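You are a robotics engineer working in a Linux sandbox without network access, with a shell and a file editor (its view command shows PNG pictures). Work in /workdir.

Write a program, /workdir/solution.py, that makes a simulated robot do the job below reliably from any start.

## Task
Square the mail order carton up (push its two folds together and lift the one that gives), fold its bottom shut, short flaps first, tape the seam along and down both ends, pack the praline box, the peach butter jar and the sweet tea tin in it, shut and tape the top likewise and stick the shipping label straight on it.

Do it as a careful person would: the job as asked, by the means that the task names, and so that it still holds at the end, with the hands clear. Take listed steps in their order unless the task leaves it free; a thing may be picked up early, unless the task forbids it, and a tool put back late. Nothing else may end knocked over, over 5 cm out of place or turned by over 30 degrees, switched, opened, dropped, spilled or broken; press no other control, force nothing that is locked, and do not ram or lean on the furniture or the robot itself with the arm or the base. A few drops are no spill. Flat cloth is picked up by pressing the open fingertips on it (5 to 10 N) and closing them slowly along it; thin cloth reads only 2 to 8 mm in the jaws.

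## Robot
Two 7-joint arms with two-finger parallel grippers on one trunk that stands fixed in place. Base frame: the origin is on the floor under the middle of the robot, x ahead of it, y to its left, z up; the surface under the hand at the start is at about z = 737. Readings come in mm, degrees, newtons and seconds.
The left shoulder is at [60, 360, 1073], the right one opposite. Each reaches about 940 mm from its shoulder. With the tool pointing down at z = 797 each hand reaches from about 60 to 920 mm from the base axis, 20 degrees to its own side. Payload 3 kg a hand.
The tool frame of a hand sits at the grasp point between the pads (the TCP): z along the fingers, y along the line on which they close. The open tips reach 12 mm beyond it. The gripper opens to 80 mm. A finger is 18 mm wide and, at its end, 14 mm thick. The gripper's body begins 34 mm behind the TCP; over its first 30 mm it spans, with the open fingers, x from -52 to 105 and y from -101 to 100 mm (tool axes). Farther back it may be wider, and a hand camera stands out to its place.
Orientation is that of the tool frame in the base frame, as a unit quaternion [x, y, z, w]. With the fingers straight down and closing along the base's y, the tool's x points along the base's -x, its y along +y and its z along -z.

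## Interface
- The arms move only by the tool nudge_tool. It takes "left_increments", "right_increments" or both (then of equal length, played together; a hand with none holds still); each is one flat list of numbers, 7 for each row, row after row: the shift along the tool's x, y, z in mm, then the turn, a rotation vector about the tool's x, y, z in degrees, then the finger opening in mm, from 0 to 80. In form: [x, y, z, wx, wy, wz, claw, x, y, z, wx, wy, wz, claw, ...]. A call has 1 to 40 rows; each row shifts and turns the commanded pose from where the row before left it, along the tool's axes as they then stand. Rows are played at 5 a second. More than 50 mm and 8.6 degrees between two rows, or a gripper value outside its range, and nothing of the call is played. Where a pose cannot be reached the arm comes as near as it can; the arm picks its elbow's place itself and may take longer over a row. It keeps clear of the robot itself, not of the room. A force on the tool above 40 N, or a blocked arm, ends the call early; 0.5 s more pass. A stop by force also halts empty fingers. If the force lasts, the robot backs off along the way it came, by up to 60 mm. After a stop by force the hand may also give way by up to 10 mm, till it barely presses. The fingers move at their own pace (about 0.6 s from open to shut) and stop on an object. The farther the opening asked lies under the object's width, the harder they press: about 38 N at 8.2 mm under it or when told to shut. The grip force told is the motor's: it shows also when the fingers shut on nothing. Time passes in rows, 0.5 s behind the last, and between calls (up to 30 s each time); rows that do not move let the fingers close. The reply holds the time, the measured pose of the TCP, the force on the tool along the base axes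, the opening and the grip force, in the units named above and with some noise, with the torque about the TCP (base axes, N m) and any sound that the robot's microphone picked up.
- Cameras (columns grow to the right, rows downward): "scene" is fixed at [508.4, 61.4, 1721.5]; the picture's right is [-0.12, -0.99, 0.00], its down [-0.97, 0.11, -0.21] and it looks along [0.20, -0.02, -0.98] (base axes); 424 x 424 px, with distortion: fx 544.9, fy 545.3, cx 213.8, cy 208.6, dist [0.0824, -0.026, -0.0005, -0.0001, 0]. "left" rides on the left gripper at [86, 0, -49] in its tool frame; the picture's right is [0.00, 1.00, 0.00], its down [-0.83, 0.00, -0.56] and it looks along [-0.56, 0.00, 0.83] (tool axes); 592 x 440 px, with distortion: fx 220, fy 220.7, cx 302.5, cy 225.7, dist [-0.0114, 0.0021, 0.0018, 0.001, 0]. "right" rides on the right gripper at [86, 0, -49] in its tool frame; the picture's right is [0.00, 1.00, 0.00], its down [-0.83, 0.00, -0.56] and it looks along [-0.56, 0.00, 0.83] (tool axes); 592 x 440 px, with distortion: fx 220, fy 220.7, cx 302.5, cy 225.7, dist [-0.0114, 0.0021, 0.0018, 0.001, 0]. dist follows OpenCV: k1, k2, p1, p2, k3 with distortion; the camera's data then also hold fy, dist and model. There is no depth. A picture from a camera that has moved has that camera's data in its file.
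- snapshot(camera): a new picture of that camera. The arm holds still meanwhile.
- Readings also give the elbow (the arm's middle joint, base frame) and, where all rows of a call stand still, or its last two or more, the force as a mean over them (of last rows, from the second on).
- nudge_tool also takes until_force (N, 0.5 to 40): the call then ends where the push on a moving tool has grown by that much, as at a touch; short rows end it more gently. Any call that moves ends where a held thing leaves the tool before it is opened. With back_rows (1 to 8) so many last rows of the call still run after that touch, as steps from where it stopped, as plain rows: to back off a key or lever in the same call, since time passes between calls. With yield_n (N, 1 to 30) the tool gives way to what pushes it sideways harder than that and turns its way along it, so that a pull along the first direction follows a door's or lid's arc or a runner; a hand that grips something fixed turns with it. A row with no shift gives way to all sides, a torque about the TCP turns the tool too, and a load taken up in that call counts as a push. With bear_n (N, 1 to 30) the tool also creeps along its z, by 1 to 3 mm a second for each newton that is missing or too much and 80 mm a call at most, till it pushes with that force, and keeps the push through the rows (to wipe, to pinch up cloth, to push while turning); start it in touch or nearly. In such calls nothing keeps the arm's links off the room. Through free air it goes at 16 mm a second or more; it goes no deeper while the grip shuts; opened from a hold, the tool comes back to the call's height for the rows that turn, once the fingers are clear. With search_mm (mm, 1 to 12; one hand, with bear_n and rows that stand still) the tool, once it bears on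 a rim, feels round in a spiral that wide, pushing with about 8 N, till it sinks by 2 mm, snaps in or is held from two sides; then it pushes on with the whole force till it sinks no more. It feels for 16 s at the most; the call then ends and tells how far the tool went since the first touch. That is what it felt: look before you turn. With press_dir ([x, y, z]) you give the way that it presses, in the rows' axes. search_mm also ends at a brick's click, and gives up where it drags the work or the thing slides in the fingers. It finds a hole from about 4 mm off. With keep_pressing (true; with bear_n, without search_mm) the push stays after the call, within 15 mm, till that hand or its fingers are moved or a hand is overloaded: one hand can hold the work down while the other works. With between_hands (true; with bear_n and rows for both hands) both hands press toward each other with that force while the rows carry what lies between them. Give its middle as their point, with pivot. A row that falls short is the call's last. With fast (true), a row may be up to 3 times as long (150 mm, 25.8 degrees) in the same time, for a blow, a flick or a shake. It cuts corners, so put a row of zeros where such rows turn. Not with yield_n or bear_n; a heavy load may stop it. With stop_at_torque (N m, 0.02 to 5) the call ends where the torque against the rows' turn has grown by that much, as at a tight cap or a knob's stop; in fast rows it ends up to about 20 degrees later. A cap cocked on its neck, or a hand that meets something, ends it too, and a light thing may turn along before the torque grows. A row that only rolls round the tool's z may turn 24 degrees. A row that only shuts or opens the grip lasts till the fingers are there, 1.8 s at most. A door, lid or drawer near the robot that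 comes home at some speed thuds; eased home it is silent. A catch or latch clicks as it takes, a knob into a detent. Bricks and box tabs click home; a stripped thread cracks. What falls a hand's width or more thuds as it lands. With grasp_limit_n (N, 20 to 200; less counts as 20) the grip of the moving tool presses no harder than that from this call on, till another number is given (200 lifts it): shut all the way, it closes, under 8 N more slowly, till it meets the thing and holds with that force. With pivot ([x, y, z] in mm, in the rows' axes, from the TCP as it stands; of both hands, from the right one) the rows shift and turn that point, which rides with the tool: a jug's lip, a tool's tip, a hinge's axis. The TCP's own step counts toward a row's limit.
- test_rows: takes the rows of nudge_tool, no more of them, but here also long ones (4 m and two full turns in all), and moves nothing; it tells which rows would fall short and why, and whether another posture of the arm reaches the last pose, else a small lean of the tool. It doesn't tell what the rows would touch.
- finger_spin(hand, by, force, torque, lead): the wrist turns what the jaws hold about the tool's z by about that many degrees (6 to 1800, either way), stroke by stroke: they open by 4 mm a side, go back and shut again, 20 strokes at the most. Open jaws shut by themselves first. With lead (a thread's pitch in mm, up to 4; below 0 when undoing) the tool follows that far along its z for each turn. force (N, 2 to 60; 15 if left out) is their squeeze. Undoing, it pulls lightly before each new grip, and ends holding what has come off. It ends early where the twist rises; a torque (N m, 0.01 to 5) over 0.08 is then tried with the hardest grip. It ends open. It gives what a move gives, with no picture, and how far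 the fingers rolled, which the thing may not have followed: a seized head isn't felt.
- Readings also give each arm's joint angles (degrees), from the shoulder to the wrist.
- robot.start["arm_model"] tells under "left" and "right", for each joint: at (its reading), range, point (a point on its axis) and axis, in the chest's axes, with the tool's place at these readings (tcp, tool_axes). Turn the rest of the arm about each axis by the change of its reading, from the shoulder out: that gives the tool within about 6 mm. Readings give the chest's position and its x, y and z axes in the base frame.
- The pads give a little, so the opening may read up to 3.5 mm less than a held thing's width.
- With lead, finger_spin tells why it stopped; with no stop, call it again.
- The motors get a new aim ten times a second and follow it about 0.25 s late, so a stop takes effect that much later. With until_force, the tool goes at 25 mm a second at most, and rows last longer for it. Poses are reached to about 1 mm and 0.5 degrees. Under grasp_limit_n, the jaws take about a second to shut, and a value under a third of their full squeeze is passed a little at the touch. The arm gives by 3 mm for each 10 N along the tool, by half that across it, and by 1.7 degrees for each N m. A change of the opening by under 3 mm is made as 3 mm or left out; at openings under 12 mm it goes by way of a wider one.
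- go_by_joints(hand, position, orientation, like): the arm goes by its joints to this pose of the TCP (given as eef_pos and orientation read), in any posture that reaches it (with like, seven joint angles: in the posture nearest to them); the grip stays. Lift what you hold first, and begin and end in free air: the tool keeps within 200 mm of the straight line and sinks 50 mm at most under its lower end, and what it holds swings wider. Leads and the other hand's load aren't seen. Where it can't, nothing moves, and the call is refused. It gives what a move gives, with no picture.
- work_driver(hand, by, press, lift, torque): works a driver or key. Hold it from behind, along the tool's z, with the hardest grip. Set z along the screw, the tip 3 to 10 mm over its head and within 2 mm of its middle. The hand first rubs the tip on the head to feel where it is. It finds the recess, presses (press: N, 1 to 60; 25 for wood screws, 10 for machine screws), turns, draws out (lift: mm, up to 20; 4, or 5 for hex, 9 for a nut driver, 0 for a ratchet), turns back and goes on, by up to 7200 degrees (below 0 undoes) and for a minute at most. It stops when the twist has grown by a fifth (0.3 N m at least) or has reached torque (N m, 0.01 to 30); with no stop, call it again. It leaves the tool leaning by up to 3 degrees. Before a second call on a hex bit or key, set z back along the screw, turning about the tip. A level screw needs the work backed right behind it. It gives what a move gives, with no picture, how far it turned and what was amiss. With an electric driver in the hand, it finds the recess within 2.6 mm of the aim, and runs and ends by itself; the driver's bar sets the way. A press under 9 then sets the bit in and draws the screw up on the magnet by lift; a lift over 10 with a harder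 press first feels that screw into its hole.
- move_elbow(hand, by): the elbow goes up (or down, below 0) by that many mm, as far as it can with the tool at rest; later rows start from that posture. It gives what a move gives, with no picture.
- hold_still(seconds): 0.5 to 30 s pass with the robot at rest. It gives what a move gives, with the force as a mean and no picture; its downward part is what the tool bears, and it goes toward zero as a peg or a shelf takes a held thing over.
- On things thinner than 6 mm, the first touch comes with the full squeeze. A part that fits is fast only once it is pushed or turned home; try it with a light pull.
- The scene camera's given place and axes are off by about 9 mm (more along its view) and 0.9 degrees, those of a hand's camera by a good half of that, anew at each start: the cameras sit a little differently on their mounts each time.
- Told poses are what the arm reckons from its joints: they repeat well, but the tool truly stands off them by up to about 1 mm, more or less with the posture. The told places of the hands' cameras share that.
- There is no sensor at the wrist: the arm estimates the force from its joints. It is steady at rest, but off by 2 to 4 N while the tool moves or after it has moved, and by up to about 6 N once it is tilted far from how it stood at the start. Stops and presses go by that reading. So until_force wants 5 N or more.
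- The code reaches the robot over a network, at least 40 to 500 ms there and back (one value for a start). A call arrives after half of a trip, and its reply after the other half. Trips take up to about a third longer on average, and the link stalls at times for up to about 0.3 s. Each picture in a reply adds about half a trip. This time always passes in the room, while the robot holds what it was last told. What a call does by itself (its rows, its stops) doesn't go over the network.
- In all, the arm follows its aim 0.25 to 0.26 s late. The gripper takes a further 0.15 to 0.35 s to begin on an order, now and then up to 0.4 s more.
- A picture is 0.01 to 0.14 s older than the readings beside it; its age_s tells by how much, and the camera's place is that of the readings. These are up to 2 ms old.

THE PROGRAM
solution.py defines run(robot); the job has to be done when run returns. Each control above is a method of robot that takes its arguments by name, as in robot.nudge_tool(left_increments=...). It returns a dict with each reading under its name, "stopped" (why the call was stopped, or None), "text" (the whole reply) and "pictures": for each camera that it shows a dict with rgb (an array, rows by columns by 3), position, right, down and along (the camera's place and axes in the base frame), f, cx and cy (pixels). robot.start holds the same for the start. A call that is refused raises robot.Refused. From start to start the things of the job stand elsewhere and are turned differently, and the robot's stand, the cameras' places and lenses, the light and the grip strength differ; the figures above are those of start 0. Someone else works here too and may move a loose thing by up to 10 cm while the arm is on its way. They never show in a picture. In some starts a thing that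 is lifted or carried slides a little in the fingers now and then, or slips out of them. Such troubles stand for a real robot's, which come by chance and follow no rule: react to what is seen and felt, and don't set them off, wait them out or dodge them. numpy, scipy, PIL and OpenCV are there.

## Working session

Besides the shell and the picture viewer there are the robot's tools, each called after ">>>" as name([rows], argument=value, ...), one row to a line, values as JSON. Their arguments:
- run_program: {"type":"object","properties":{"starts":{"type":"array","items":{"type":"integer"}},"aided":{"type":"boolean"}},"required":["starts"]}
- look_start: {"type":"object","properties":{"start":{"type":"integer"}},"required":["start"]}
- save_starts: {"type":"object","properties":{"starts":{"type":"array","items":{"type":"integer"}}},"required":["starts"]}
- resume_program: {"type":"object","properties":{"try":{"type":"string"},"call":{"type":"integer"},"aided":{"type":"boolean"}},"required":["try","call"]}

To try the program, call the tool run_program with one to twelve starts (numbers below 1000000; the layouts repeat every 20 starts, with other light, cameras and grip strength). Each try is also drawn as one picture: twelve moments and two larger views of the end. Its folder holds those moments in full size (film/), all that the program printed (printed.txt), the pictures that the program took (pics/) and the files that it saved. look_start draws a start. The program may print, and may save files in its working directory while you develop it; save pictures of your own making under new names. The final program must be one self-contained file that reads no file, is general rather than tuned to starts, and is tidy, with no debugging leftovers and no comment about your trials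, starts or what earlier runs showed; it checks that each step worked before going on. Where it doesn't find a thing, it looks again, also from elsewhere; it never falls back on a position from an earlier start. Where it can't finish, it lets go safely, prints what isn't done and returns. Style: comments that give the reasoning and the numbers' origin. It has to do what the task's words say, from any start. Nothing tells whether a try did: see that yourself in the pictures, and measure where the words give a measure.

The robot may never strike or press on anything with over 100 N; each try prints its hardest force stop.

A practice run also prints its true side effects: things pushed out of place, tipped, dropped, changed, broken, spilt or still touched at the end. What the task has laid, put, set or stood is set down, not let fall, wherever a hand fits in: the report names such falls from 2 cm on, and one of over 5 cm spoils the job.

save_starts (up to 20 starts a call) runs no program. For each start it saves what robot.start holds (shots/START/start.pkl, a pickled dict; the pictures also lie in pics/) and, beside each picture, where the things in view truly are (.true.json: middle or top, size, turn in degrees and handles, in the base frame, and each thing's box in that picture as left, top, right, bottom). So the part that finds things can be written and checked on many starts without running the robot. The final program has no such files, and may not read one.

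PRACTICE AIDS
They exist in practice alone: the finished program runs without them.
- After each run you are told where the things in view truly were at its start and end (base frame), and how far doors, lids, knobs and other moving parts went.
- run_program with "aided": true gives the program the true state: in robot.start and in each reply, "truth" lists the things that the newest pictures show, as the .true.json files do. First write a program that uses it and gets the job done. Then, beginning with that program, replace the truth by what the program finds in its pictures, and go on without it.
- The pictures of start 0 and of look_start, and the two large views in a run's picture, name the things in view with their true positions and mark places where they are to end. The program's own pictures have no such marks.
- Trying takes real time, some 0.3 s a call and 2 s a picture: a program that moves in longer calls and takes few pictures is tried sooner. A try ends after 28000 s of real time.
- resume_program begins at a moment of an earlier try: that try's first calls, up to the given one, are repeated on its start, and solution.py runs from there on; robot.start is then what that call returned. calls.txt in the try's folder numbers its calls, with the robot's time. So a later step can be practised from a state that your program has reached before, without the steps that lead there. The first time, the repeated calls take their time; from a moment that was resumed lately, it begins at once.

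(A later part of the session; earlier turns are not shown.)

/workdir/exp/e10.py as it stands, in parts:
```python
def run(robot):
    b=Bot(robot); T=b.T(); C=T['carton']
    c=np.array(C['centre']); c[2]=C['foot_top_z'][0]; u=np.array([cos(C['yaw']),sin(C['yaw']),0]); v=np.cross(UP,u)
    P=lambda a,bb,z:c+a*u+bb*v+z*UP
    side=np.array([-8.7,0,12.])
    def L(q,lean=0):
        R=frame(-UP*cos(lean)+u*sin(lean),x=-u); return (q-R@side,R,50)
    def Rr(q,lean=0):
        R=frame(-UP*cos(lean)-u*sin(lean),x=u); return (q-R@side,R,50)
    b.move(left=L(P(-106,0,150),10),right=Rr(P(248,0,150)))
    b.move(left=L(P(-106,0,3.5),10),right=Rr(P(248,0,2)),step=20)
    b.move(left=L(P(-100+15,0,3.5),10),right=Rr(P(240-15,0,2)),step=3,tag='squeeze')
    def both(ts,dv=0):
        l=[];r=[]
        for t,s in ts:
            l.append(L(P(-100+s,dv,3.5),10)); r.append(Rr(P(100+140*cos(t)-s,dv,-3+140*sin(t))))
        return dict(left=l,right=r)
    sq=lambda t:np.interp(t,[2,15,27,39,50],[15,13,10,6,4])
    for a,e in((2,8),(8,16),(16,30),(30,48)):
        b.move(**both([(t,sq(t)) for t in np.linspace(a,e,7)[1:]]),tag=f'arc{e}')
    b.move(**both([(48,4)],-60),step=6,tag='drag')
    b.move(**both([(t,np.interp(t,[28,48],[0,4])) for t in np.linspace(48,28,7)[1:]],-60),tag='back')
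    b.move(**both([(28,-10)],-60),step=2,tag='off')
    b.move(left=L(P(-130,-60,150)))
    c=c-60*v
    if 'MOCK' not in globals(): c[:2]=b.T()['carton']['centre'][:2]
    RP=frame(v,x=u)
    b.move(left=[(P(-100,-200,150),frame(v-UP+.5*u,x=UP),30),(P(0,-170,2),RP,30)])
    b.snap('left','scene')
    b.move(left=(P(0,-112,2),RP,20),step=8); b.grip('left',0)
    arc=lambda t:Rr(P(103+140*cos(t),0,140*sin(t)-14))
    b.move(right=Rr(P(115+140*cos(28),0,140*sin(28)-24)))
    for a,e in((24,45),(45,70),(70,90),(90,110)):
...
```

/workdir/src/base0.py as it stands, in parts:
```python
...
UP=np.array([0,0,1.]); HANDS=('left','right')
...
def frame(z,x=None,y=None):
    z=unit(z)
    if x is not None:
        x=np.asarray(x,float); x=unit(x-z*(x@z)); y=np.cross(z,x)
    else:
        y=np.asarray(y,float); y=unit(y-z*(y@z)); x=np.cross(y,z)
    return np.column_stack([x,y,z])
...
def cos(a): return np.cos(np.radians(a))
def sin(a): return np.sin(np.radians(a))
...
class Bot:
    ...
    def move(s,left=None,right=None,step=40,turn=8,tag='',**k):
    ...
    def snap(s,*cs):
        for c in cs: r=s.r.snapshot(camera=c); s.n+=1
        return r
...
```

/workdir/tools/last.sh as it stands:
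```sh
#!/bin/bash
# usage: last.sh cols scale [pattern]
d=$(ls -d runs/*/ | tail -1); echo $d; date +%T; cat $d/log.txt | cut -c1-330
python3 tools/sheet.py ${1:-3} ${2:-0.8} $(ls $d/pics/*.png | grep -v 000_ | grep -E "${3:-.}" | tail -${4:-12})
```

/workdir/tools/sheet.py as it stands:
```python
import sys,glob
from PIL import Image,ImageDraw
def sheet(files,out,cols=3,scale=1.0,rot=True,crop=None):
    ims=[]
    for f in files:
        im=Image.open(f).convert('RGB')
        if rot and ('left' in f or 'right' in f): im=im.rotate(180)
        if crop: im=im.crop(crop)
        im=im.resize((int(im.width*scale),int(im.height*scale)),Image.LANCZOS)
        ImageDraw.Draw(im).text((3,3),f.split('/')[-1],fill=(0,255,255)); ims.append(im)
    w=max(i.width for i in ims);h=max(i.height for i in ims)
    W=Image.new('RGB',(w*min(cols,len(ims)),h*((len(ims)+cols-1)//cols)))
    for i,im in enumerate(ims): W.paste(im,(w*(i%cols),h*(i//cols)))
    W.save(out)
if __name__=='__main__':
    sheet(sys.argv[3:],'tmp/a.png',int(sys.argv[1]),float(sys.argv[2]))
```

View /workdir/tmp/a.png

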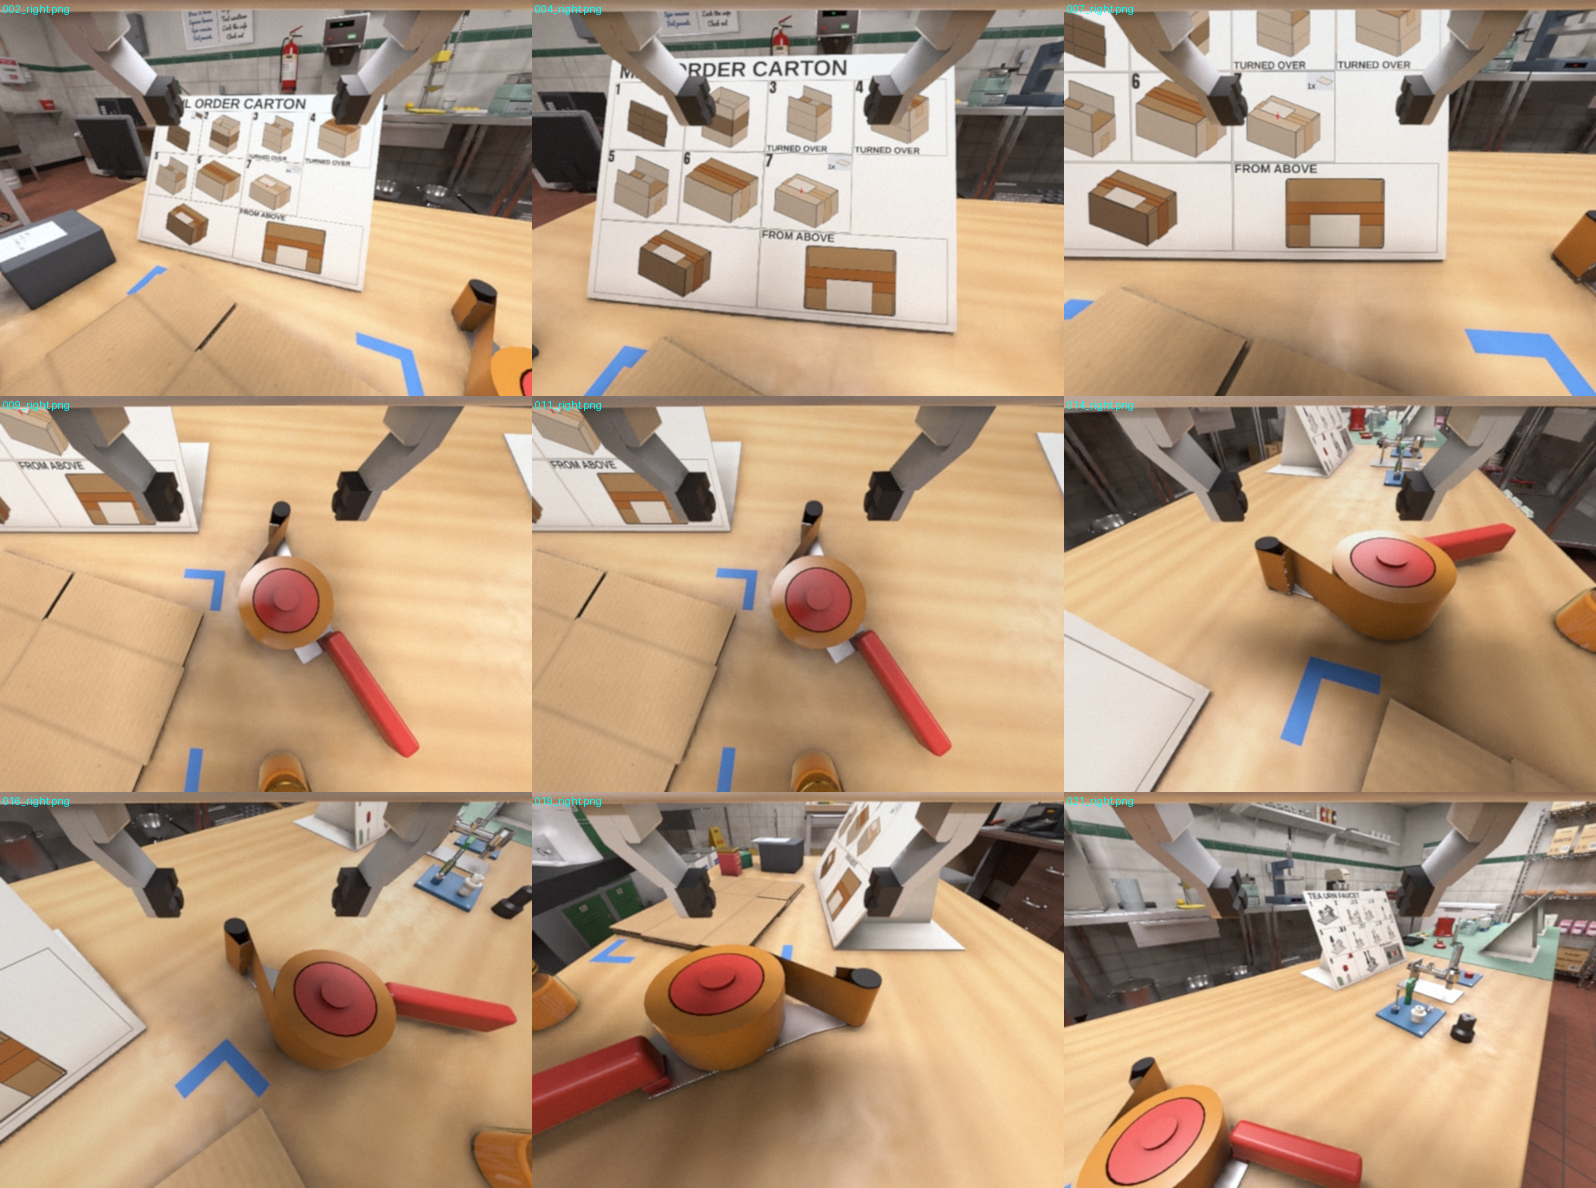

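```bash
cd /workdir && grep -E "^----|lift|squeeze" runs/011_start3/log.txt | cut -c1-190 | sed 's/b\[.*ton/ton/'; for r in 004 005 006 007; do echo == $r; sed -n '/^def run/,$p' runs/${r}_start1/solution.py | head -24|cut -c1-200; done
```

```text
---- 50 0 1 0 2
#3 squeeze t7.0 l: e[1.7,13.6,0.6] F[-3,24,4] w50.1 r: e[2.3,-15.7,-0.3] F[0,-27,2] w50.1 wall 2/178 ton [732,54,732] y-87 t0 
#4 lift t9.3 l: e[2.0,13.8,0.5] F[-2,24,4] w50.1 r: e[2.1,-14.9,-1.1] F[1,-26,0] w50.0 wall 7/173 ton [732,54,732] y-87 t0 
---- 50 10 3.5 0 2
#7 squeeze t15.0 l: e[1.3,13.6,-0.1] F[-2,22,2] w50.3 r: e[2.3,-15.4,-0.8] F[1,-26,2] w50.1 wall 2/178 ton [732,54,732] y-87 t0 
#8 lift t17.2 l: e[1.3,13.6,-0.1] F[-2,22,3] w50.1 r: e[2.3,-14.8,-1.3] F[1,-24,1] w50.0 wall 7/173 ton [732,53,732] y-87 t0 
---- 50 10 3.5 -15 2
#11 squeeze t22.9 l: e[2.2,14.3,-0.1] F[-2,24,2] w49.8 r: e[2.2,-15.0,-0.6] F[4,-25,4] w50.0 wall 2/178 ton [732,53,732] y-87 t0 
#12 lift t25.1 l: e[2.1,14.3,-0.1] F[-2,24,2] w49.8 r: e[1.8,-14.7,-2.3] F[1,-24,0] w50.0 wall 6/174 ton [732,53,732] y-87 t0 
---- 50 10 3.5 10 5
#15 squeeze t31.2 l: e[2.1,14.1,-0.0] F[-1,24,1] w49.8 r: e[2.3,-14.8,-0.7] F[1,-26,-1] w50.0 wall 2/178 ton [732,53,732] y-87 t0 
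#16 lift t33.4 l: e[2.0,14.1,-0.0] F[-2,24,1] w49.8 r: e[2.3,-14.6,-1.4] F[1,-25,-1] w50.0 wall 2/178 ton [732,53,735] y-87 t2 
---- 50 10 3.5 10 8
#19 squeeze t38.9 l: e[2.1,14.4,0.1] F[-3,26,3] w50.3 r: e[2.7,-14.7,-0.5] F[0,-27,0] w50.1 wall 2/178 ton [732,52,732] y-87 t0 
#20 lift t41.1 l: e[2.0,14.4,0.1] F[-3,25,2] w50.0 r: e[2.7,-13.7,0.4] F[3,-24,-1] w49.8 wall 7/173 ton [732,52,732] y-87 t0 
---- 50 4 2 4 2
#23 squeeze t46.9 l: e[2.2,14.1,-0.1] F[-4,25,4] w50.0 r: e[2.0,-15.0,-0.4] F[0,-26,4] w49.8 wall 2/178 ton [733,51,732] y-87 t0 
#24 lift t49.1 l: e[2.6,14.3,-0.2] F[-2,25,4] w50.0 r: e[1.9,-14.7,-1.9] F[2,-24,0] w49.8 wall 2/178 ton [733,52,735] y-87 t2 
---- 50 4 2 -10 2
#27 squeeze t54.7 l: e[1.2,14.7,-0.4] F[-4,26,6] w50.1 r: e[1.7,-13.9,-1.4] F[1,-24,2] w50.0 wall 2/178 ton [732,51,732] y-87 t0 
#28 lift t56.9 l: e[1.3,14.6,-0.4] F[-4,25,6] w50.1 r: e[1.8,-13.4,-1.5] F[2,-23,0] w50.0 wall 2/178 ton [732,51,735] y-87 t2 
---- 50 0 1 10 5
#31 squeeze t62.8 l: e[2.5,14.2,-0.3] F[-2,25,3] w50.0 r: e[2.5,-14.6,-0.6] F[0,-28,-1] w50.0 wall 2/178 ton [733,51,732] y-87 t0 
#32 lift t65.0 l: e[2.5,14.4,-0.3] F[-2,25,3] w50.0 r: e[2.7,-13.9,-0.4] F[1,-26,-2] w50.0 wall 2/178 ton [733,51,736] y-87 t2 
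---- 0 0 1 0 2
#35 squeeze t71.2 l: e[2.7,14.5,-0.6] F[-2,25,2] w0.0 r: e[2.6,-15.1,-0.2] F[0,-27,2] w0.0 wall 2/178 ton [732,50,732] y-87 t0 
#36 lift t73.4 l: e[2.7,14.5,-0.6] F[-2,25,2] w0.0 r: e[2.1,-14.3,-0.9] F[2,-28,-1] w0.0 wall 7/173 ton [732,50,732] y-87 t0 
---- 0 10 3.5 0 2
#39 squeeze t79.3 l: e[2.8,14.9,-0.3] F[-3,24,5] w0.0 r: e[1.6,-14.6,-1.6] F[1,-26,0] w0.0 wall 2/178 ton [732,50,733] y-87 t0 
#40 lift t81.5 l: e[2.8,14.9,-0.3] F[-2,24,4] w0.0 r: e[2.3,-13.6,-1.1] F[1,-26,-1] w0.0 wall 7/173 ton [733,50,733] y-87 t0 
== 004
def run(robot):
    b=Bot(robot); T=b.T(); C=T['carton']
    c=np.array(C['centre']); c[2]=C['foot_top_z'][0]; u=np.array([cos(C['yaw']),sin(C['yaw']),0]); v=np.cross(UP,u)
    P=lambda a,bb,z:c+a*u+bb*v+z*UP
    RL=frame(-UP,x=-u)
    RR=frame(-UP*cos(25)-u*sin(25),x=-v)   # y points left
    pad=np.array([0,-40,4.])
    rp=lambda q:(q-RR@pad,RR,80)
    b.move(left=(P(-116,-10,150),RL,0),right=rp(P(255,-10,150)))
    b.move(left=(P(-116,-10,14),RL,0),right=rp(P(255,-10,16)),step=20)
    b.snap('scene','right')
    b.move(right=rp(P(255,-10,0)),until_force=6,tag='table')
    log('pad at',b.pose('right')[0]+RR@pad-c)
    b.move(right=(b.cmd['right'][0]+2*UP,RR))
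    b.move(right=(b.cmd['right'][0]-40*u,RR),until_force=8,step=2,tag='push')
    q0=b.pose('right')[0]; log('pad u',(q0+RR@pad-c)@u)
    b.snap('right')
    arc=lambda t:(q0+140*((cos(t)-1)*u+(sin(t)-sin(2))*UP)-u,RR)
    for a,e in((2,10),(10,20),(20,30)):
        b.move(right=[arc(t) for t in np.linspace(a,e,6)[1:]],tag=f'arc{e}')
    b.snap('right','scene')
    b.move(left=[(P(-130,-10,150),RL),(P(-250,-100,250),RL)])
    b.look('left',P(-60,-330,200),P(30,0,60))
    for a,e in((30,45),(45,60),(60,75),(75,90),(90,105),(105,120)):
== 005
def run(robot):
    b=Bot(robot); b.g['left']=0
    u=np.array([cos(-94),sin(-94),0]); v=np.cross(UP,u)
    RR=b.cmd['right'][1]
    for i in range(12):
        b.move(right=(b.cmd['right'][0]-2.5*u+.6*UP,None),left=(b.cmd['left'][0]+2.5*u,None),step=1,tag='push')
        if b.last['stopped'] or b.T()['left wall']['now']>4: break
    b.snap('right')
    for i in range(6):
        b.move(right=(b.cmd['right'][0]-1*u+8*UP,None),step=2,tag='lift')
    b.snap('right')
== 006
def run(robot):
    b=Bot(robot); b.g['left']=0
    u=np.array([cos(-94),sin(-94),0]); v=np.cross(UP,u)
    q0=b.cmd['right'][0]; l0=b.cmd['left'][0]
    arc=lambda t,r:(q0+140*((cos(t)-cos(27))*u+(sin(t)-sin(27))*UP)+r*u,None)
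    for t,r in((33,3),(39,5),(45,7),(50,8),(50,9),(50,10),(50,11),(50,12),(47,12),(43,12),(39,12),(35,12),(30,12),(25,12),(20,12),(10,12)):
        b.move(right=arc(t,r),left=(l0-r*u,None),step=3,tag=f'arc{t},{r}')
    b.snap('right')
== 007
def run(robot):
    b=Bot(robot); b.watch=('red tape gun',); T=b.T(); C=T['carton']
    c=np.array(C['centre']); c[2]=C['foot_top_z'][0]; u=np.array([cos(C['yaw']),sin(C['yaw']),0]); v=np.cross(UP,u)
    P=lambda a,bb,z:c+a*u+bb*v+z*UP
    g=np.array([739,-444,772.]); X=np.array([cos(6),sin(6),0]); Y=np.cross(UP,X)
    gp=g-38*X-17*Y; RG=frame(-UP,x=-X)
    roller=RG.T@(g+141.5*X-50.5*Y-gp)
    RL=frame(-UP*cos(30)+u*sin(30),x=u)
    RL=frame(-UP*cos(25)+u*sin(25),x=-u)
    b.move(right=(gp+120*UP,RG,60),left=(P(20,-40,150),RL,60))
    b.move(right=(gp,RG,60),left=(P(20,-40,40),RL,60),step=20)
    b.grip('right',0); b.snap('right')
    b.move(left=(P(20,-40,10),RL),until_force=15,step=3)
    b.move(right=(gp+30*UP,RG),step=5); b.wait(1); log(b.last['right_ft_torque'])
    b.move(right=(gp+220*UP-50*X,RG),step=20); b.snap('right')
    def G(q,a):
        R=frame(-u,x=-v*cos(a)+UP*sin(a)); return (q-R@roller,R)
    b.move(right=G(P(170,40,100),45),turn=6); b.wait(1); log(b.last['right_ft_torque'],b.last['right_joint angles'])
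    b.move(right=G(P(170,40,40),45)); b.snap('left','scene')
    b.move(right=G(P(170,40,10),45),until_force=6,step=2,tag='touch'); log(b.last['right_ft_torque'])
    q=b.cmd['right'][0]+b.cmd['right'][1]@roller; log('roller z',q-c)
    for d in(10,30,60,100):
        b.move(right=G(q-d*v,45),step=4,tag=f'drag{d}'); log(b.last['right_ft_torque'])
    b.snap('left')
```

View /workdir/tmp/all0.png

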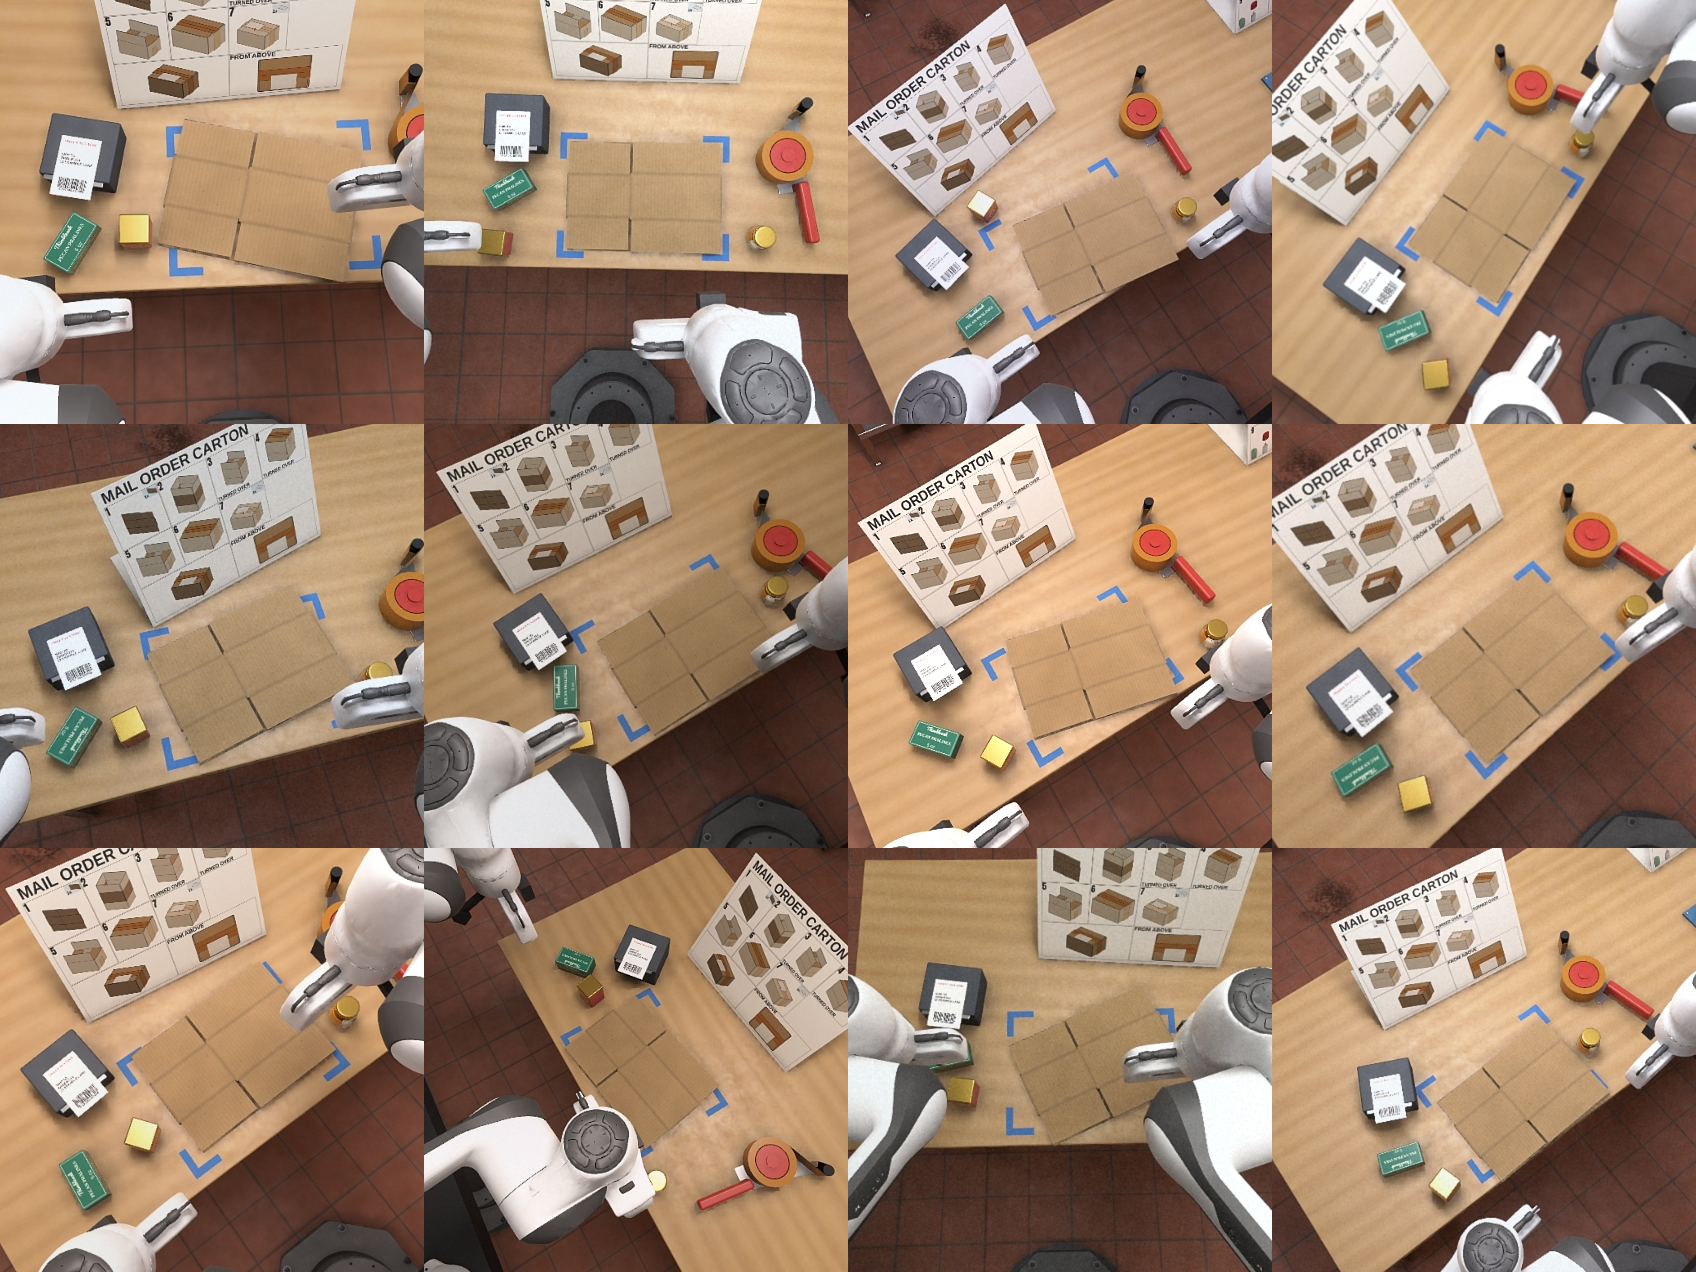

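View /workdir/runs/012_start1/film.png

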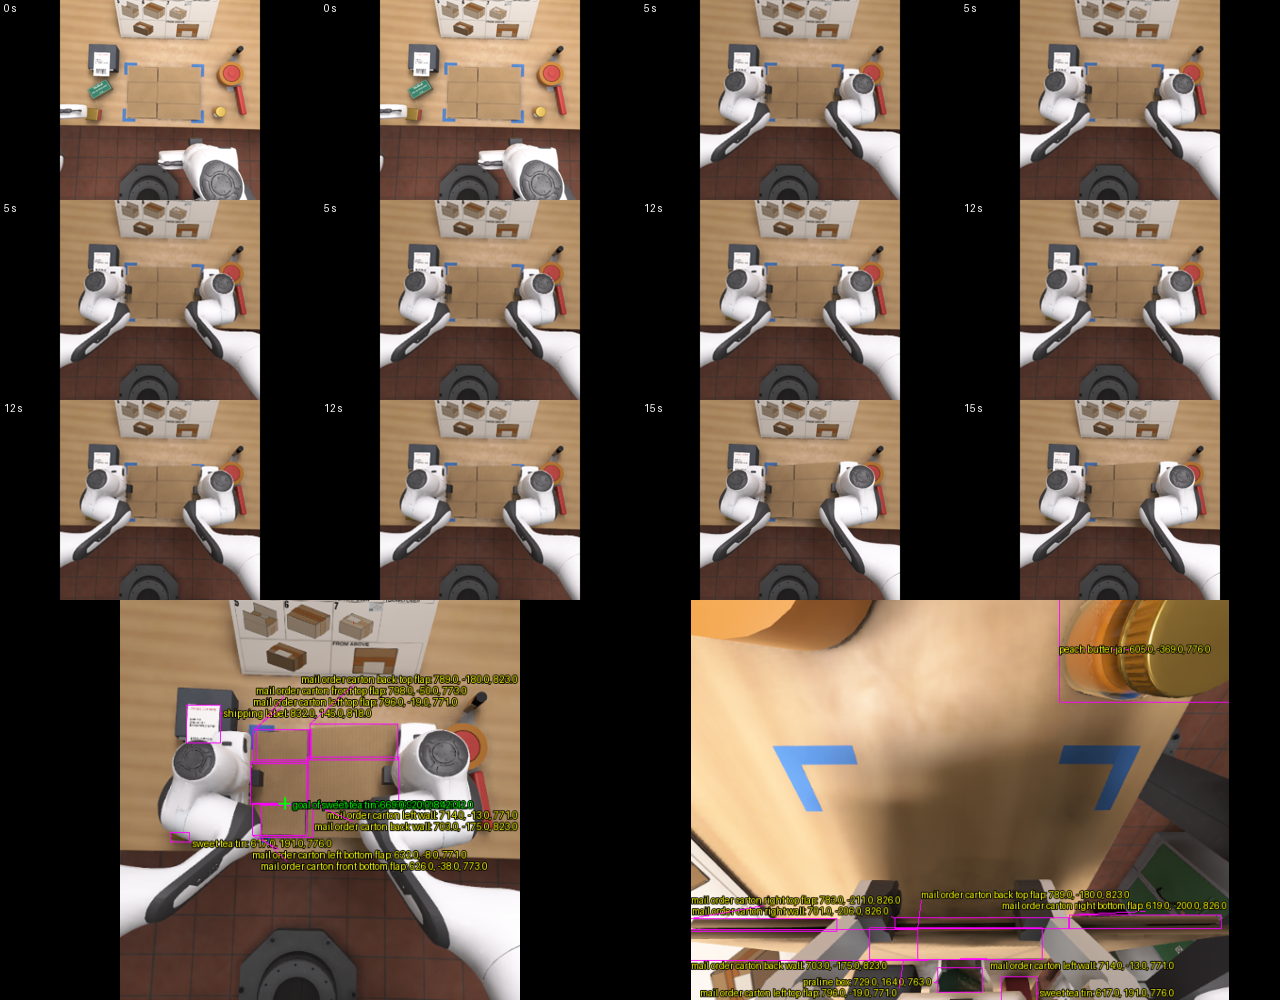

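```bash
cd /workdir && python3 - <<'E'
s=open('exp/e10.py').read()
s=s.replace("P=lambda a,bb,z:c+a*u+bb*v+z*UP","P=lambda a,bb,z:c+a*u+bb*v+z*UP\n    c=c-25*v")
s=s.replace("return (q-R@side,R,50)","return (q-R@side,R,24)")
s=s.replace("Rr(P(248,0,150))","Rr(P(248,0,150),10)").replace("Rr(P(248,0,2))","Rr(P(248,0,8),10)").replace("Rr(P(240-15,0,2))","Rr(P(240-15,0,8),10)")
s=s.replace("Rr(P(100+140*cos(t)-s,dv,-3+140*sin(t)))","Rr(P(100+140*cos(t)-s,dv,3+140*sin(t)),np.interp(t,[10,48],[10,-10]))")
s=s.replace("c=c-60*v","c=c-35*v")
open('exp/e10.py','w').write(s)
E
cat src/base0.py exp/e10.py > solution.py; python3 tools/mock.py 1
```

```text
mock done 46
```

>>> run_program(starts=[1], aided=true)

```text
start 1: the program ran to its end; ended at 55 s after 27 calls; force stops 0; side effects: mo carton right is still touched; mo carton front bottom is still touched; picture: runs/013_start1/film.png
truly, at the start (base frame, mm): mail order carton middle [709.0, -55.0, 744.0], turned -94.0 degrees; praline box middle [729.0, 164.0, 763.0], turned -61.0 degrees; mail order carton inside top [665.0, -52.0, 816.0], turned -94.0 degrees; peach butter jar middle [605.0, -369.0, 776.0], turned -84.0 degrees; sweet tea tin middle [617.0, 191.0, 776.0], turned -99.0 degrees; shipping label middle [832.0, 143.0, 818.0], turned -94.0 degrees; mail order carton back bottom flap middle [615.0, -189.0, 753.0], turned to 0.0 degrees (shut 90.0, open 0.0); mail order carton front bottom flap middle [623.0, -50.0, 744.0], turned to 0.0 degrees (shut 90.0, open 0.0); mail order carton back wall middle [701.0, -195.0, 753.0], turned to 178.0 degrees (shut 90.0, open 0.0); label feeder middle [863.0, 141.0, 780.0], turned -94.0 degrees; mail order carton left bottom flap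 middle [629.0, -20.0, 751.0], turned to 0.0 degrees (shut 90.0, open 0.0); mail order carton left wall middle [711.0, -25.0, 751.0], turned to 2.0 degrees (shut 90.0, open 0.0); mail order carton left top flap middle [794.0, -30.0, 751.0], turned to 0.0 degrees (shut 90.0, open 0.0); mail order carton back top flap middle [787.0, -200.0, 753.0], turned to 0.0 degrees (shut 90.0, open 0.0)
truly, at the end (base frame, mm): praline box middle [729.0, 164.0, 763.0], turned -61.0 degrees; mail order carton inside top [605.0, -45.0, 816.0], turned -93.0 degrees; peach butter jar middle [605.0, -369.0, 776.0], turned -84.0 degrees; sweet tea tin middle [603.0, 195.0, 776.0], turned -100.0 degrees; shipping label middle [832.0, 143.0, 818.0], turned -94.0 degrees; mail order carton front bottom flap middle [563.0, -43.0, 744.0], turned to -0.3 degrees (shut 90.0, open 0.0); mail order carton right wall middle [642.0, -179.0, 809.0], turned to 64.1 degrees (shut 90.0, open 0.0); mail order carton left bottom flap middle [571.0, 28.0, 810.0], turned to 0.0 degrees (shut 90.0, open 0.0); mail order carton right bottom flap middle [560.0, -175.0, 808.0], turned to -0.0 degrees (shut 90.0, open 0.0); mail order carton right top flap middle [725.0, -184.0, 808.0], turned to -0.0 degrees (shut 90.0, open 0.0); mail order carton back wall middle [646.0, -108.0, 874.0], turned to 115.9 degrees (shut 90.0, open 0.0); mail order carton back bottom flap middle [560.0, -103.0, 874.0], turned to 0.0 degrees (shut 90.0, open 0.0); mail order carton back top flap middle [733.0, -113.0, 874.0], turned to 0.0 degrees (shut 90.0, open 0.0); mail order carton left wall middle [654.0, 24.0, 810.0], turned to 64.1 degrees (shut 90.0, open 0.0); mail order carton front top flap middle [736.0, -52.0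, 744.0], turned to 0.2 degrees (shut 90.0, open 0.0); mail order carton left top flap middle [736.0, 19.0, 810.0], turned to 0.0 degrees (shut 90.0, open 0.0)
truly, parts that move: mail order carton back bottom flap turns from 90 (shut) to 0 (open) degrees: 0 at the start, 0 to 0 on the way, 0 at the end; mail order carton front bottom flap turns from 90 (shut) to 0 (open) degrees: 0 at the start, -0.3 to 0.1 on the way, -0.3 at the end; mail order carton back wall turns from 90 (shut) to 0 (open) degrees: 178 at the start, 68.1 to 178 on the way, 115.9 at the end; mail order carton left bottom flap turns from 90 (shut) to 0 (open) degrees: 0 at the start, 0 to 0 on the way, 0 at the end; mail order carton left wall turns from 90 (shut) to 0 (open) degrees: 2 at the start, 2 to 111.9 on the way, 64.1 at the end; mail order carton left top flap turns from 90 (shut) to 0 (open) degrees: 0 at the start, 0 to 0 on the way, 0 at the end; mail order carton back top flap turns from 90 (shut) to 0 (open) degrees: 0 at the start, 0 to 0 on the way, 0 at the end; mail order carton front top flap turns from 90 (shut) to 0 (open) degrees: 0 at the start, 0 to 0.2 on the way, 0.2 at the end
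```

```bash
cd /workdir && tools/last.sh 3 0.8
```

```text
runs/013_start1/
22:21:47
#1  t3.0 l: e[-0.2,0.4,0.6] F[0,2,0] w23.7 r: e[0.1,1.1,1.3] F[-1,0,1] w24.3 wall 2/178 b[0 ? 0 0] t[0 ? 0 0] ton [709,-55,744] y-94 t0 
#2  t5.4 l: e[0.1,0.1,0.2] F[0,1,0] w23.7 r: e[0.3,-0.4,-0.0] F[1,-3,1] w24.3 wall 2/178 b[0 ? 0 0] t[0 ? 0 0] ton [709,-55,744] y-94 t0 
#3 squeeze t7.7 l: e[4.3,14.6,0.3] F[1,26,2] w23.7 r: e[0.4,-13.8,0.1] F[-3,-28,0] w24.3 wall 2/178 b[0 ? 0 0] t[0 ? 0 0] ton [711,-55,744] y-94 t0 
#4 arc8 t9.6 l: e[4.3,14.0,0.3] F[3,24,3] w23.7 r: e[0.8,-12.9,0.7] F[-3,-26,0] w24.3 wall 8/172 b[0 ? 0 0] t[0 ? 0 0] ton [712,-55,744] y-94 t0 
#5 arc16 t11.5 l: e[3.9,12.9,0.2] F[3,22,2] w23.7 r: e[1.1,-11.1,2.4] F[-3,-22,2] w24.3 wall 17/163 b[0 ? 0 0] t[0 ? 0 0] ton [711,-55,744] y-94 t0 
#6 arc30 t13.4 l: e[3.3,9.1,-0.0] F[3,16,1] w23.7 r: e[1.0,-7.3,3.6] F[-1,-16,5] w24.3 wall 32/148 b[0 ? 0 0] t[0 ? 0 0] ton [711,-56,744] y-94 t0 
#7 arc48 t15.3 l: e[1.7,4.3,-0.5] F[1,7,-1] w23.7 r: e[0.4,-3.5,2.1] F[-2,-9,2] w24.3 wall 49/131 b[0 ? 0 0] t[0 ? 0 0] ton [710,-56,744] y-94 t0 
#8 drag t18.1 l: e[1.2,3.9,-0.5] F[3,8,1] w23.0 r: e[1.0,-2.3,3.1] F[1,-8,4] w24.3 wall 50/130 b[0 ? 0 0] t[0 ? 0 0] ton [650,-52,744] y-94 t0 
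#9 back t20.1 l: e[-0.3,0.8,-0.3] F[0,3,0] w23.7 r: e[0.1,-0.1,-0.1] F[-2,-1,2] w24.3 wall 28/152 b[0 ? 0 0] t[0 ? 0 0] ton [649,-50,744] y-94 t0 
#10 off t22.0 l: e[-0.0,0.2,-0.6] F[1,0,1] w23.7 r: e[-0.1,0.4,0.1] F[1,2,2] w24.3 wall 20/160 b[0 ? 0 0] t[0 ? 0 0] ton [649,-50,744] y-94 t0 
#11  t23.5 l: e[-0.9,1.1,-1.2] F[1,0,0] w23.7 r: e[0.0,0.5,-0.0] F[1,0,2] w24.3 wall 20/160 b[0 ? 0 0] t[0 ? 0 0] ton [649,-50,744] y-94 t0 
#12  t29.8 l: e[-0.2,0.6,-1.5] F[-3,-1,1] w29.8 r: e[-0.2,0.5,0.2] F[0,0,0] w24.3 wall 20/160 b[0 ? 0 0] t[0 ? 0 0] ton [649,-50,744] y-94 t0 
#15  t32.8 l: e[-0.5,0.2,-1.3] F[-3,-2,0] w19.8 r: e[-0.1,0.4,0.1] F[0,0,0] w24.3 wall 20/160 b[0 -0 0 0] t[0 ? 0 0] 
#16 grip t34.5 l: e[-0.4,0.1,-0.5] F[-4,-2,4] w3.5 r: e[-0.2,0.4,0.2] F[0,0,0] w24.3 wall 20/160 b[0 -0 -0 0] t[0 ? 0 0] 
#17  t35.5 l: e[-0.4,0.2,-0.5] F[-4,-1,4] w3.5 r: e[-0.1,0.0,0.5] F[-1,-2,-2] w24.3 wall 20/160 b[0 -0 -0 0] t[0 ? 0 0] 
#18 arc45 t37.6 l: e[-0.3,2.6,-0.6] F[-4,4,6] w3.5 r: e[0.8,-4.1,3.2] F[1,-12,5] w24.0 wall 40/140 b[0 -0 -0 0] t[0 ? 0 0] 
#19 arc70 t39.7 l: e[-0.2,2.7,-0.6] F[-4,4,5] w3.5 r: e[0.0,-0.9,1.5] F[0,-7,1] w24.6 wall 68/112 b[0 -0 -0 0] t[0 ? 0 0] 
#20 arc90 t41.8 l: e[0.2,2.1,-0.6] F[-2,3,5] w3.5 r: e[-0.7,0.0,-0.3] F[0,-5,0] w24.3 wall 89/91 b[0 -0 -0 0] t[0 ? 0 0] 
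#21 arc110 t43.9 l: e[0.3,1.8,-0.6] F[-2,2,5] w3.5 r: e[-0.8,0.5,-0.4] F[0,-4,0] w24.3 wall 112/68 b[0 -0 -0 0] t[0 ? 0 0] 
#24 back t48.0 l: e[0.1,1.0,-0.6] F[-3,1,4] w3.5 r: e[-0.3,0.5,0.1] F[-2,0,-1] w24.3 wall 64/116 b[0 -0 -0 0] t[0 -0 0 0] 
#25 wait t53.7 l: e[0.1,1.0,-0.6] F[-3,1,4] w3.5 r: e[-0.3,0.1,0.5] F[-2,-1,-1] w24.6 wall 64/116 b[0 -0 -0 0] t[0 -0 0 0] 
```

View /workdir/tmp/a.png

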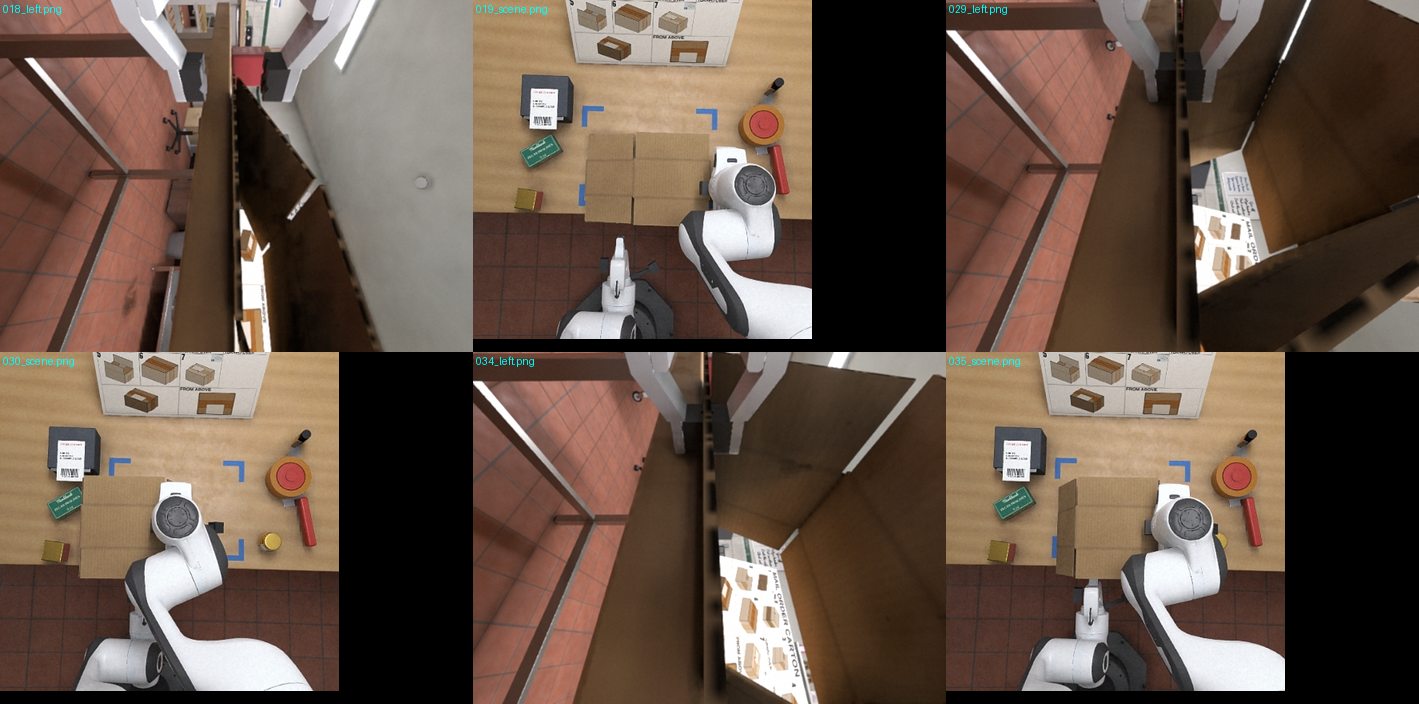

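```bash
cd /workdir && cat > exp/e11.py <<'E'
def run(robot):
    b=Bot(robot)
    c=np.array([649,-50,743.]); u=np.array([cos(-94),sin(-94),0]); v=np.cross(UP,u)
    P=lambda a,bb,z:c+a*u+bb*v+z*UP
    side=np.array([-8.7,0,12.])
    def Rr(q,lean=0):
        R=frame(-UP*cos(lean)-u*sin(lean),x=u); return (q-R@side,R,24)
    arc=lambda t:Rr(P(103+140*cos(t),0,140*sin(t)-14),np.interp(t,[95,140],[0,45]))
    cur=65
    for e in (55,45,35,25,90,130,100,90,80,70,60,50,150,120,110,100,90,80,70,60):
        b.move(right=[arc(t) for t in np.linspace(cur,e,int(abs(e-cur)/4)+2)[1:]],tag=f'arc{e}'); cur=e
    b.snap('left')
E
cat src/base0.py exp/e11.py > solution.py
```

```text
(no output)
```

>>> resume_program(try="013_start1", call=27, aided=true)

```text
start 1: the program crashed; ended at 81 s after 13 calls; force stops 1, the hardest at 55 N; side effects: mo carton right is still touched; mo carton front bottom is still touched; picture: runs/014_start1/film.png
truly, at the start (base frame, mm): mail order carton middle [709.0, -55.0, 744.0], turned -94.0 degrees; praline box middle [729.0, 164.0, 763.0], turned -61.0 degrees; mail order carton inside top [665.0, -52.0, 816.0], turned -94.0 degrees; peach butter jar middle [605.0, -369.0, 776.0], turned -84.0 degrees; sweet tea tin middle [617.0, 191.0, 776.0], turned -99.0 degrees; shipping label middle [832.0, 143.0, 818.0], turned -94.0 degrees; mail order carton back bottom flap middle [615.0, -189.0, 753.0], turned to 0.0 degrees (shut 90.0, open 0.0); mail order carton front bottom flap middle [623.0, -50.0, 744.0], turned to 0.0 degrees (shut 90.0, open 0.0); mail order carton back wall middle [701.0, -195.0, 753.0], turned to 178.0 degrees (shut 90.0, open 0.0); label feeder middle [863.0, 141.0, 780.0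], turned -94.0 degrees; mail order carton left bottom flap middle [629.0, -20.0, 751.0], turned to 0.0 degrees (shut 90.0, open 0.0); mail order carton left wall middle [711.0, -25.0, 751.0], turned to 2.0 degrees (shut 90.0, open 0.0); mail order carton left top flap middle [794.0, -30.0, 751.0], turned to 0.0 degrees (shut 90.0, open 0.0); mail order carton back top flap middle [787.0, -200.0, 753.0], turned to 0.0 degrees (shut 90.0, open 0.0)
truly, at the end (base frame, mm): mail order carton middle [650.0, -41.0, 745.0], turned -91.0 degrees; praline box middle [729.0, 164.0, 763.0], turned -61.0 degrees; mail order carton inside top [605.0, -41.0, 816.0], turned -91.0 degrees; peach butter jar middle [605.0, -369.0, 776.0], turned -84.0 degrees; sweet tea tin middle [603.0, 195.0, 776.0], turned -100.0 degrees; shipping label middle [832.0, 143.0, 818.0], turned -94.0 degrees; mail order carton front bottom flap middle [564.0, -40.0, 744.0], turned to 0.3 degrees (shut 90.0, open 0.0); mail order carton right wall middle [649.0, -93.0, 797.0], turned to 135.0 degrees (shut 90.0, open 0.0); mail order carton right bottom flap middle [566.0, -92.0, 797.0], turned to -0.0 degrees (shut 90.0, open 0.0); mail order carton right top flap middle [731.0, -94.0, 798.0], turned to -0.0 degrees (shut 90.0, open 0.0); mail order carton front top flap middle [736.0, -43.0, 745.0], turned to 0.1 degrees (shut 90.0, open 0.0); mail order carton back wall middle [651.0, 58.0, 847.0], turned to 45.0 degrees (shut 90.0, open 0.0); mail order carton back bottom flap middle [565.0, 59.0, 847.0], turned to 0.0 degrees (shut 90.0, open 0.0); mail order carton back top flap middle [738.0, 56.0, 848.0], turned to 0.0 degrees (shut 90.0, open 0.0); mail order carton left bottom flap middle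 [570.0, 111.0, 794.0], turned to 0.0 degrees (shut 90.0, open 0.0); mail order carton left wall middle [652.0, 110.0, 795.0], turned to 135.0 degrees (shut 90.0, open 0.0)
truly, parts that move: mail order carton back bottom flap turns from 90 (shut) to 0 (open) degrees: 0 at the start, 0 to 0 on the way, 0 at the end; mail order carton front bottom flap turns from 90 (shut) to 0 (open) degrees: 0 at the start, -0.3 to 0.3 on the way, 0.3 at the end; mail order carton back wall turns from 90 (shut) to 0 (open) degrees: 178 at the start, 45 to 178 on the way, 45 at the end; mail order carton left bottom flap turns from 90 (shut) to 0 (open) degrees: 0 at the start, 0 to 0 on the way, 0 at the end; mail order carton left wall turns from 90 (shut) to 0 (open) degrees: 2 at the start, 2 to 135 on the way, 135 at the end; mail order carton left top flap turns from 90 (shut) to 0 (open) degrees: 0 at the start, 0 to 0 on the way, 0 at the end; mail order carton back top flap turns from 90 (shut) to 0 (open) degrees: 0 at the start, 0 to 0 on the way, 0 at the end; mail order carton front top flap turns from 90 (shut) to 0 (open) degrees: 0 at the start, 0 to 0.2 on the way, 0.1 at the end
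Traceback (most recent call last):
  File "solution.py", line 90, in run
    b.move(right=[arc(t) for t in np.linspace(cur,e,int(abs(e-cur)/4)+2)[1:]],tag=f'arc{e}'); cur=e
    ~~~~~~^^^^^^^^^^^^^^^^^^^^^^^^^^^^^^^^^^^^^^^^^^^^^^^^^^^^^^^^^^^^^^^^^^^^^^^^^^^^^^^^^^
  File "solution.py", line 62, in move
    if s.last['stopped'] and 'until_force' not in k: raise RuntimeError(s.last['stopped'])
                                                     ^^^^^^^^^^^^^^^^^^^^^^^^^^^^^^^^^^^^^
RuntimeError: stopped in row 25 (right hand): the force on the tool passed its limit at 55 N (the readings are from after the stop); the commanded pose is now the measured one
```

```bash
cd /workdir && tools/last.sh 3 0.8 | sed 's/ b\[.*//'
```

```text
runs/014_start1/
22:25:25
#1 arc55 t55.8 l: e[0.0,0.0,0.0] F[-3,1,5] w3.5 r: e[0.2,0.1,-0.5] F[0,-1,1] w24.3 wall 55/125
#2 arc45 t57.1 l: e[-0.1,-0.1,0.0] F[-3,1,4] w3.5 r: e[0.2,-0.1,-1.0] F[0,0,1] w24.3 wall 55/125
#3 arc35 t58.4 l: e[-0.1,-0.1,0.0] F[-3,1,4] w3.5 r: e[0.1,-0.2,-0.3] F[0,-1,0] w24.3 wall 55/125
#4 arc25 t59.7 l: e[-0.1,-0.1,0.0] F[-3,1,5] w3.5 r: e[-0.3,0.5,-1.0] F[0,-1,0] w24.3 wall 42/138
#5 arc90 t63.8 l: e[0.0,-0.1,0.0] F[-3,1,4] w3.5 r: e[0.1,0.1,-0.5] F[-3,-3,2] w24.6 wall 90/90
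#6 arc130 t66.7 l: e[0.0,-0.1,0.0] F[-3,1,5] w3.5 r: e[0.3,-0.3,-0.1] F[0,-4,1] w24.3 wall 135/45
#7 arc100 t69.0 l: e[0.0,-0.1,0.0] F[-3,1,4] w3.5 r: e[0.2,-0.4,-0.7] F[0,-1,-1] w24.3 wall 101/79
#8 arc90 t70.3 l: e[0.0,-0.1,0.0] F[-3,1,4] w3.5 r: e[-0.1,0.0,-0.5] F[0,-1,1] w24.3 wall 89/91
#9 arc80 t71.8 l: e[0.0,-0.2,0.0] F[-3,1,5] w3.5 r: e[-0.2,0.4,-1.0] F[0,0,-1] w24.6 wall 79/101
#10 arc70 t73.0 l: e[0.0,-0.2,0.0] F[-3,1,5] w3.5 r: e[-0.3,0.7,-0.4] F[0,1,2] w24.3 wall 76/104
#11 arc60 t74.3 l: e[0.0,-0.2,0.0] F[-3,1,5] w3.5 r: e[-0.1,0.1,-0.4] F[0,1,0] w24.3 wall 76/104
#12 arc50 t75.6 l: e[0.0,-0.2,0.0] F[-3,1,5] w3.5 r: e[-0.9,-0.2,-1.2] F[0,0,1] w24.3 wall 76/104
#13 arc150 t81.2 l: e[0.4,1.2,-0.1] F[-4,0,2] w3.5 r: e[1.7,-25.7,36.5] F[-1,-4,-1] w24.6 wall 135/45
```

```bash
cd /workdir && sed -i 's/for e in (55.*/for e in (90,-30,75,60,45,115,-10,100,85,70,55,115,-30,-30,100,85,70,55,-30,115,60,115,60,115,60,115,60,50):\n        if e<0: b.wait(-e); continue/' exp/e11.py && cat src/base0.py exp/e11.py > solution.py
```

```text
(no output)
```

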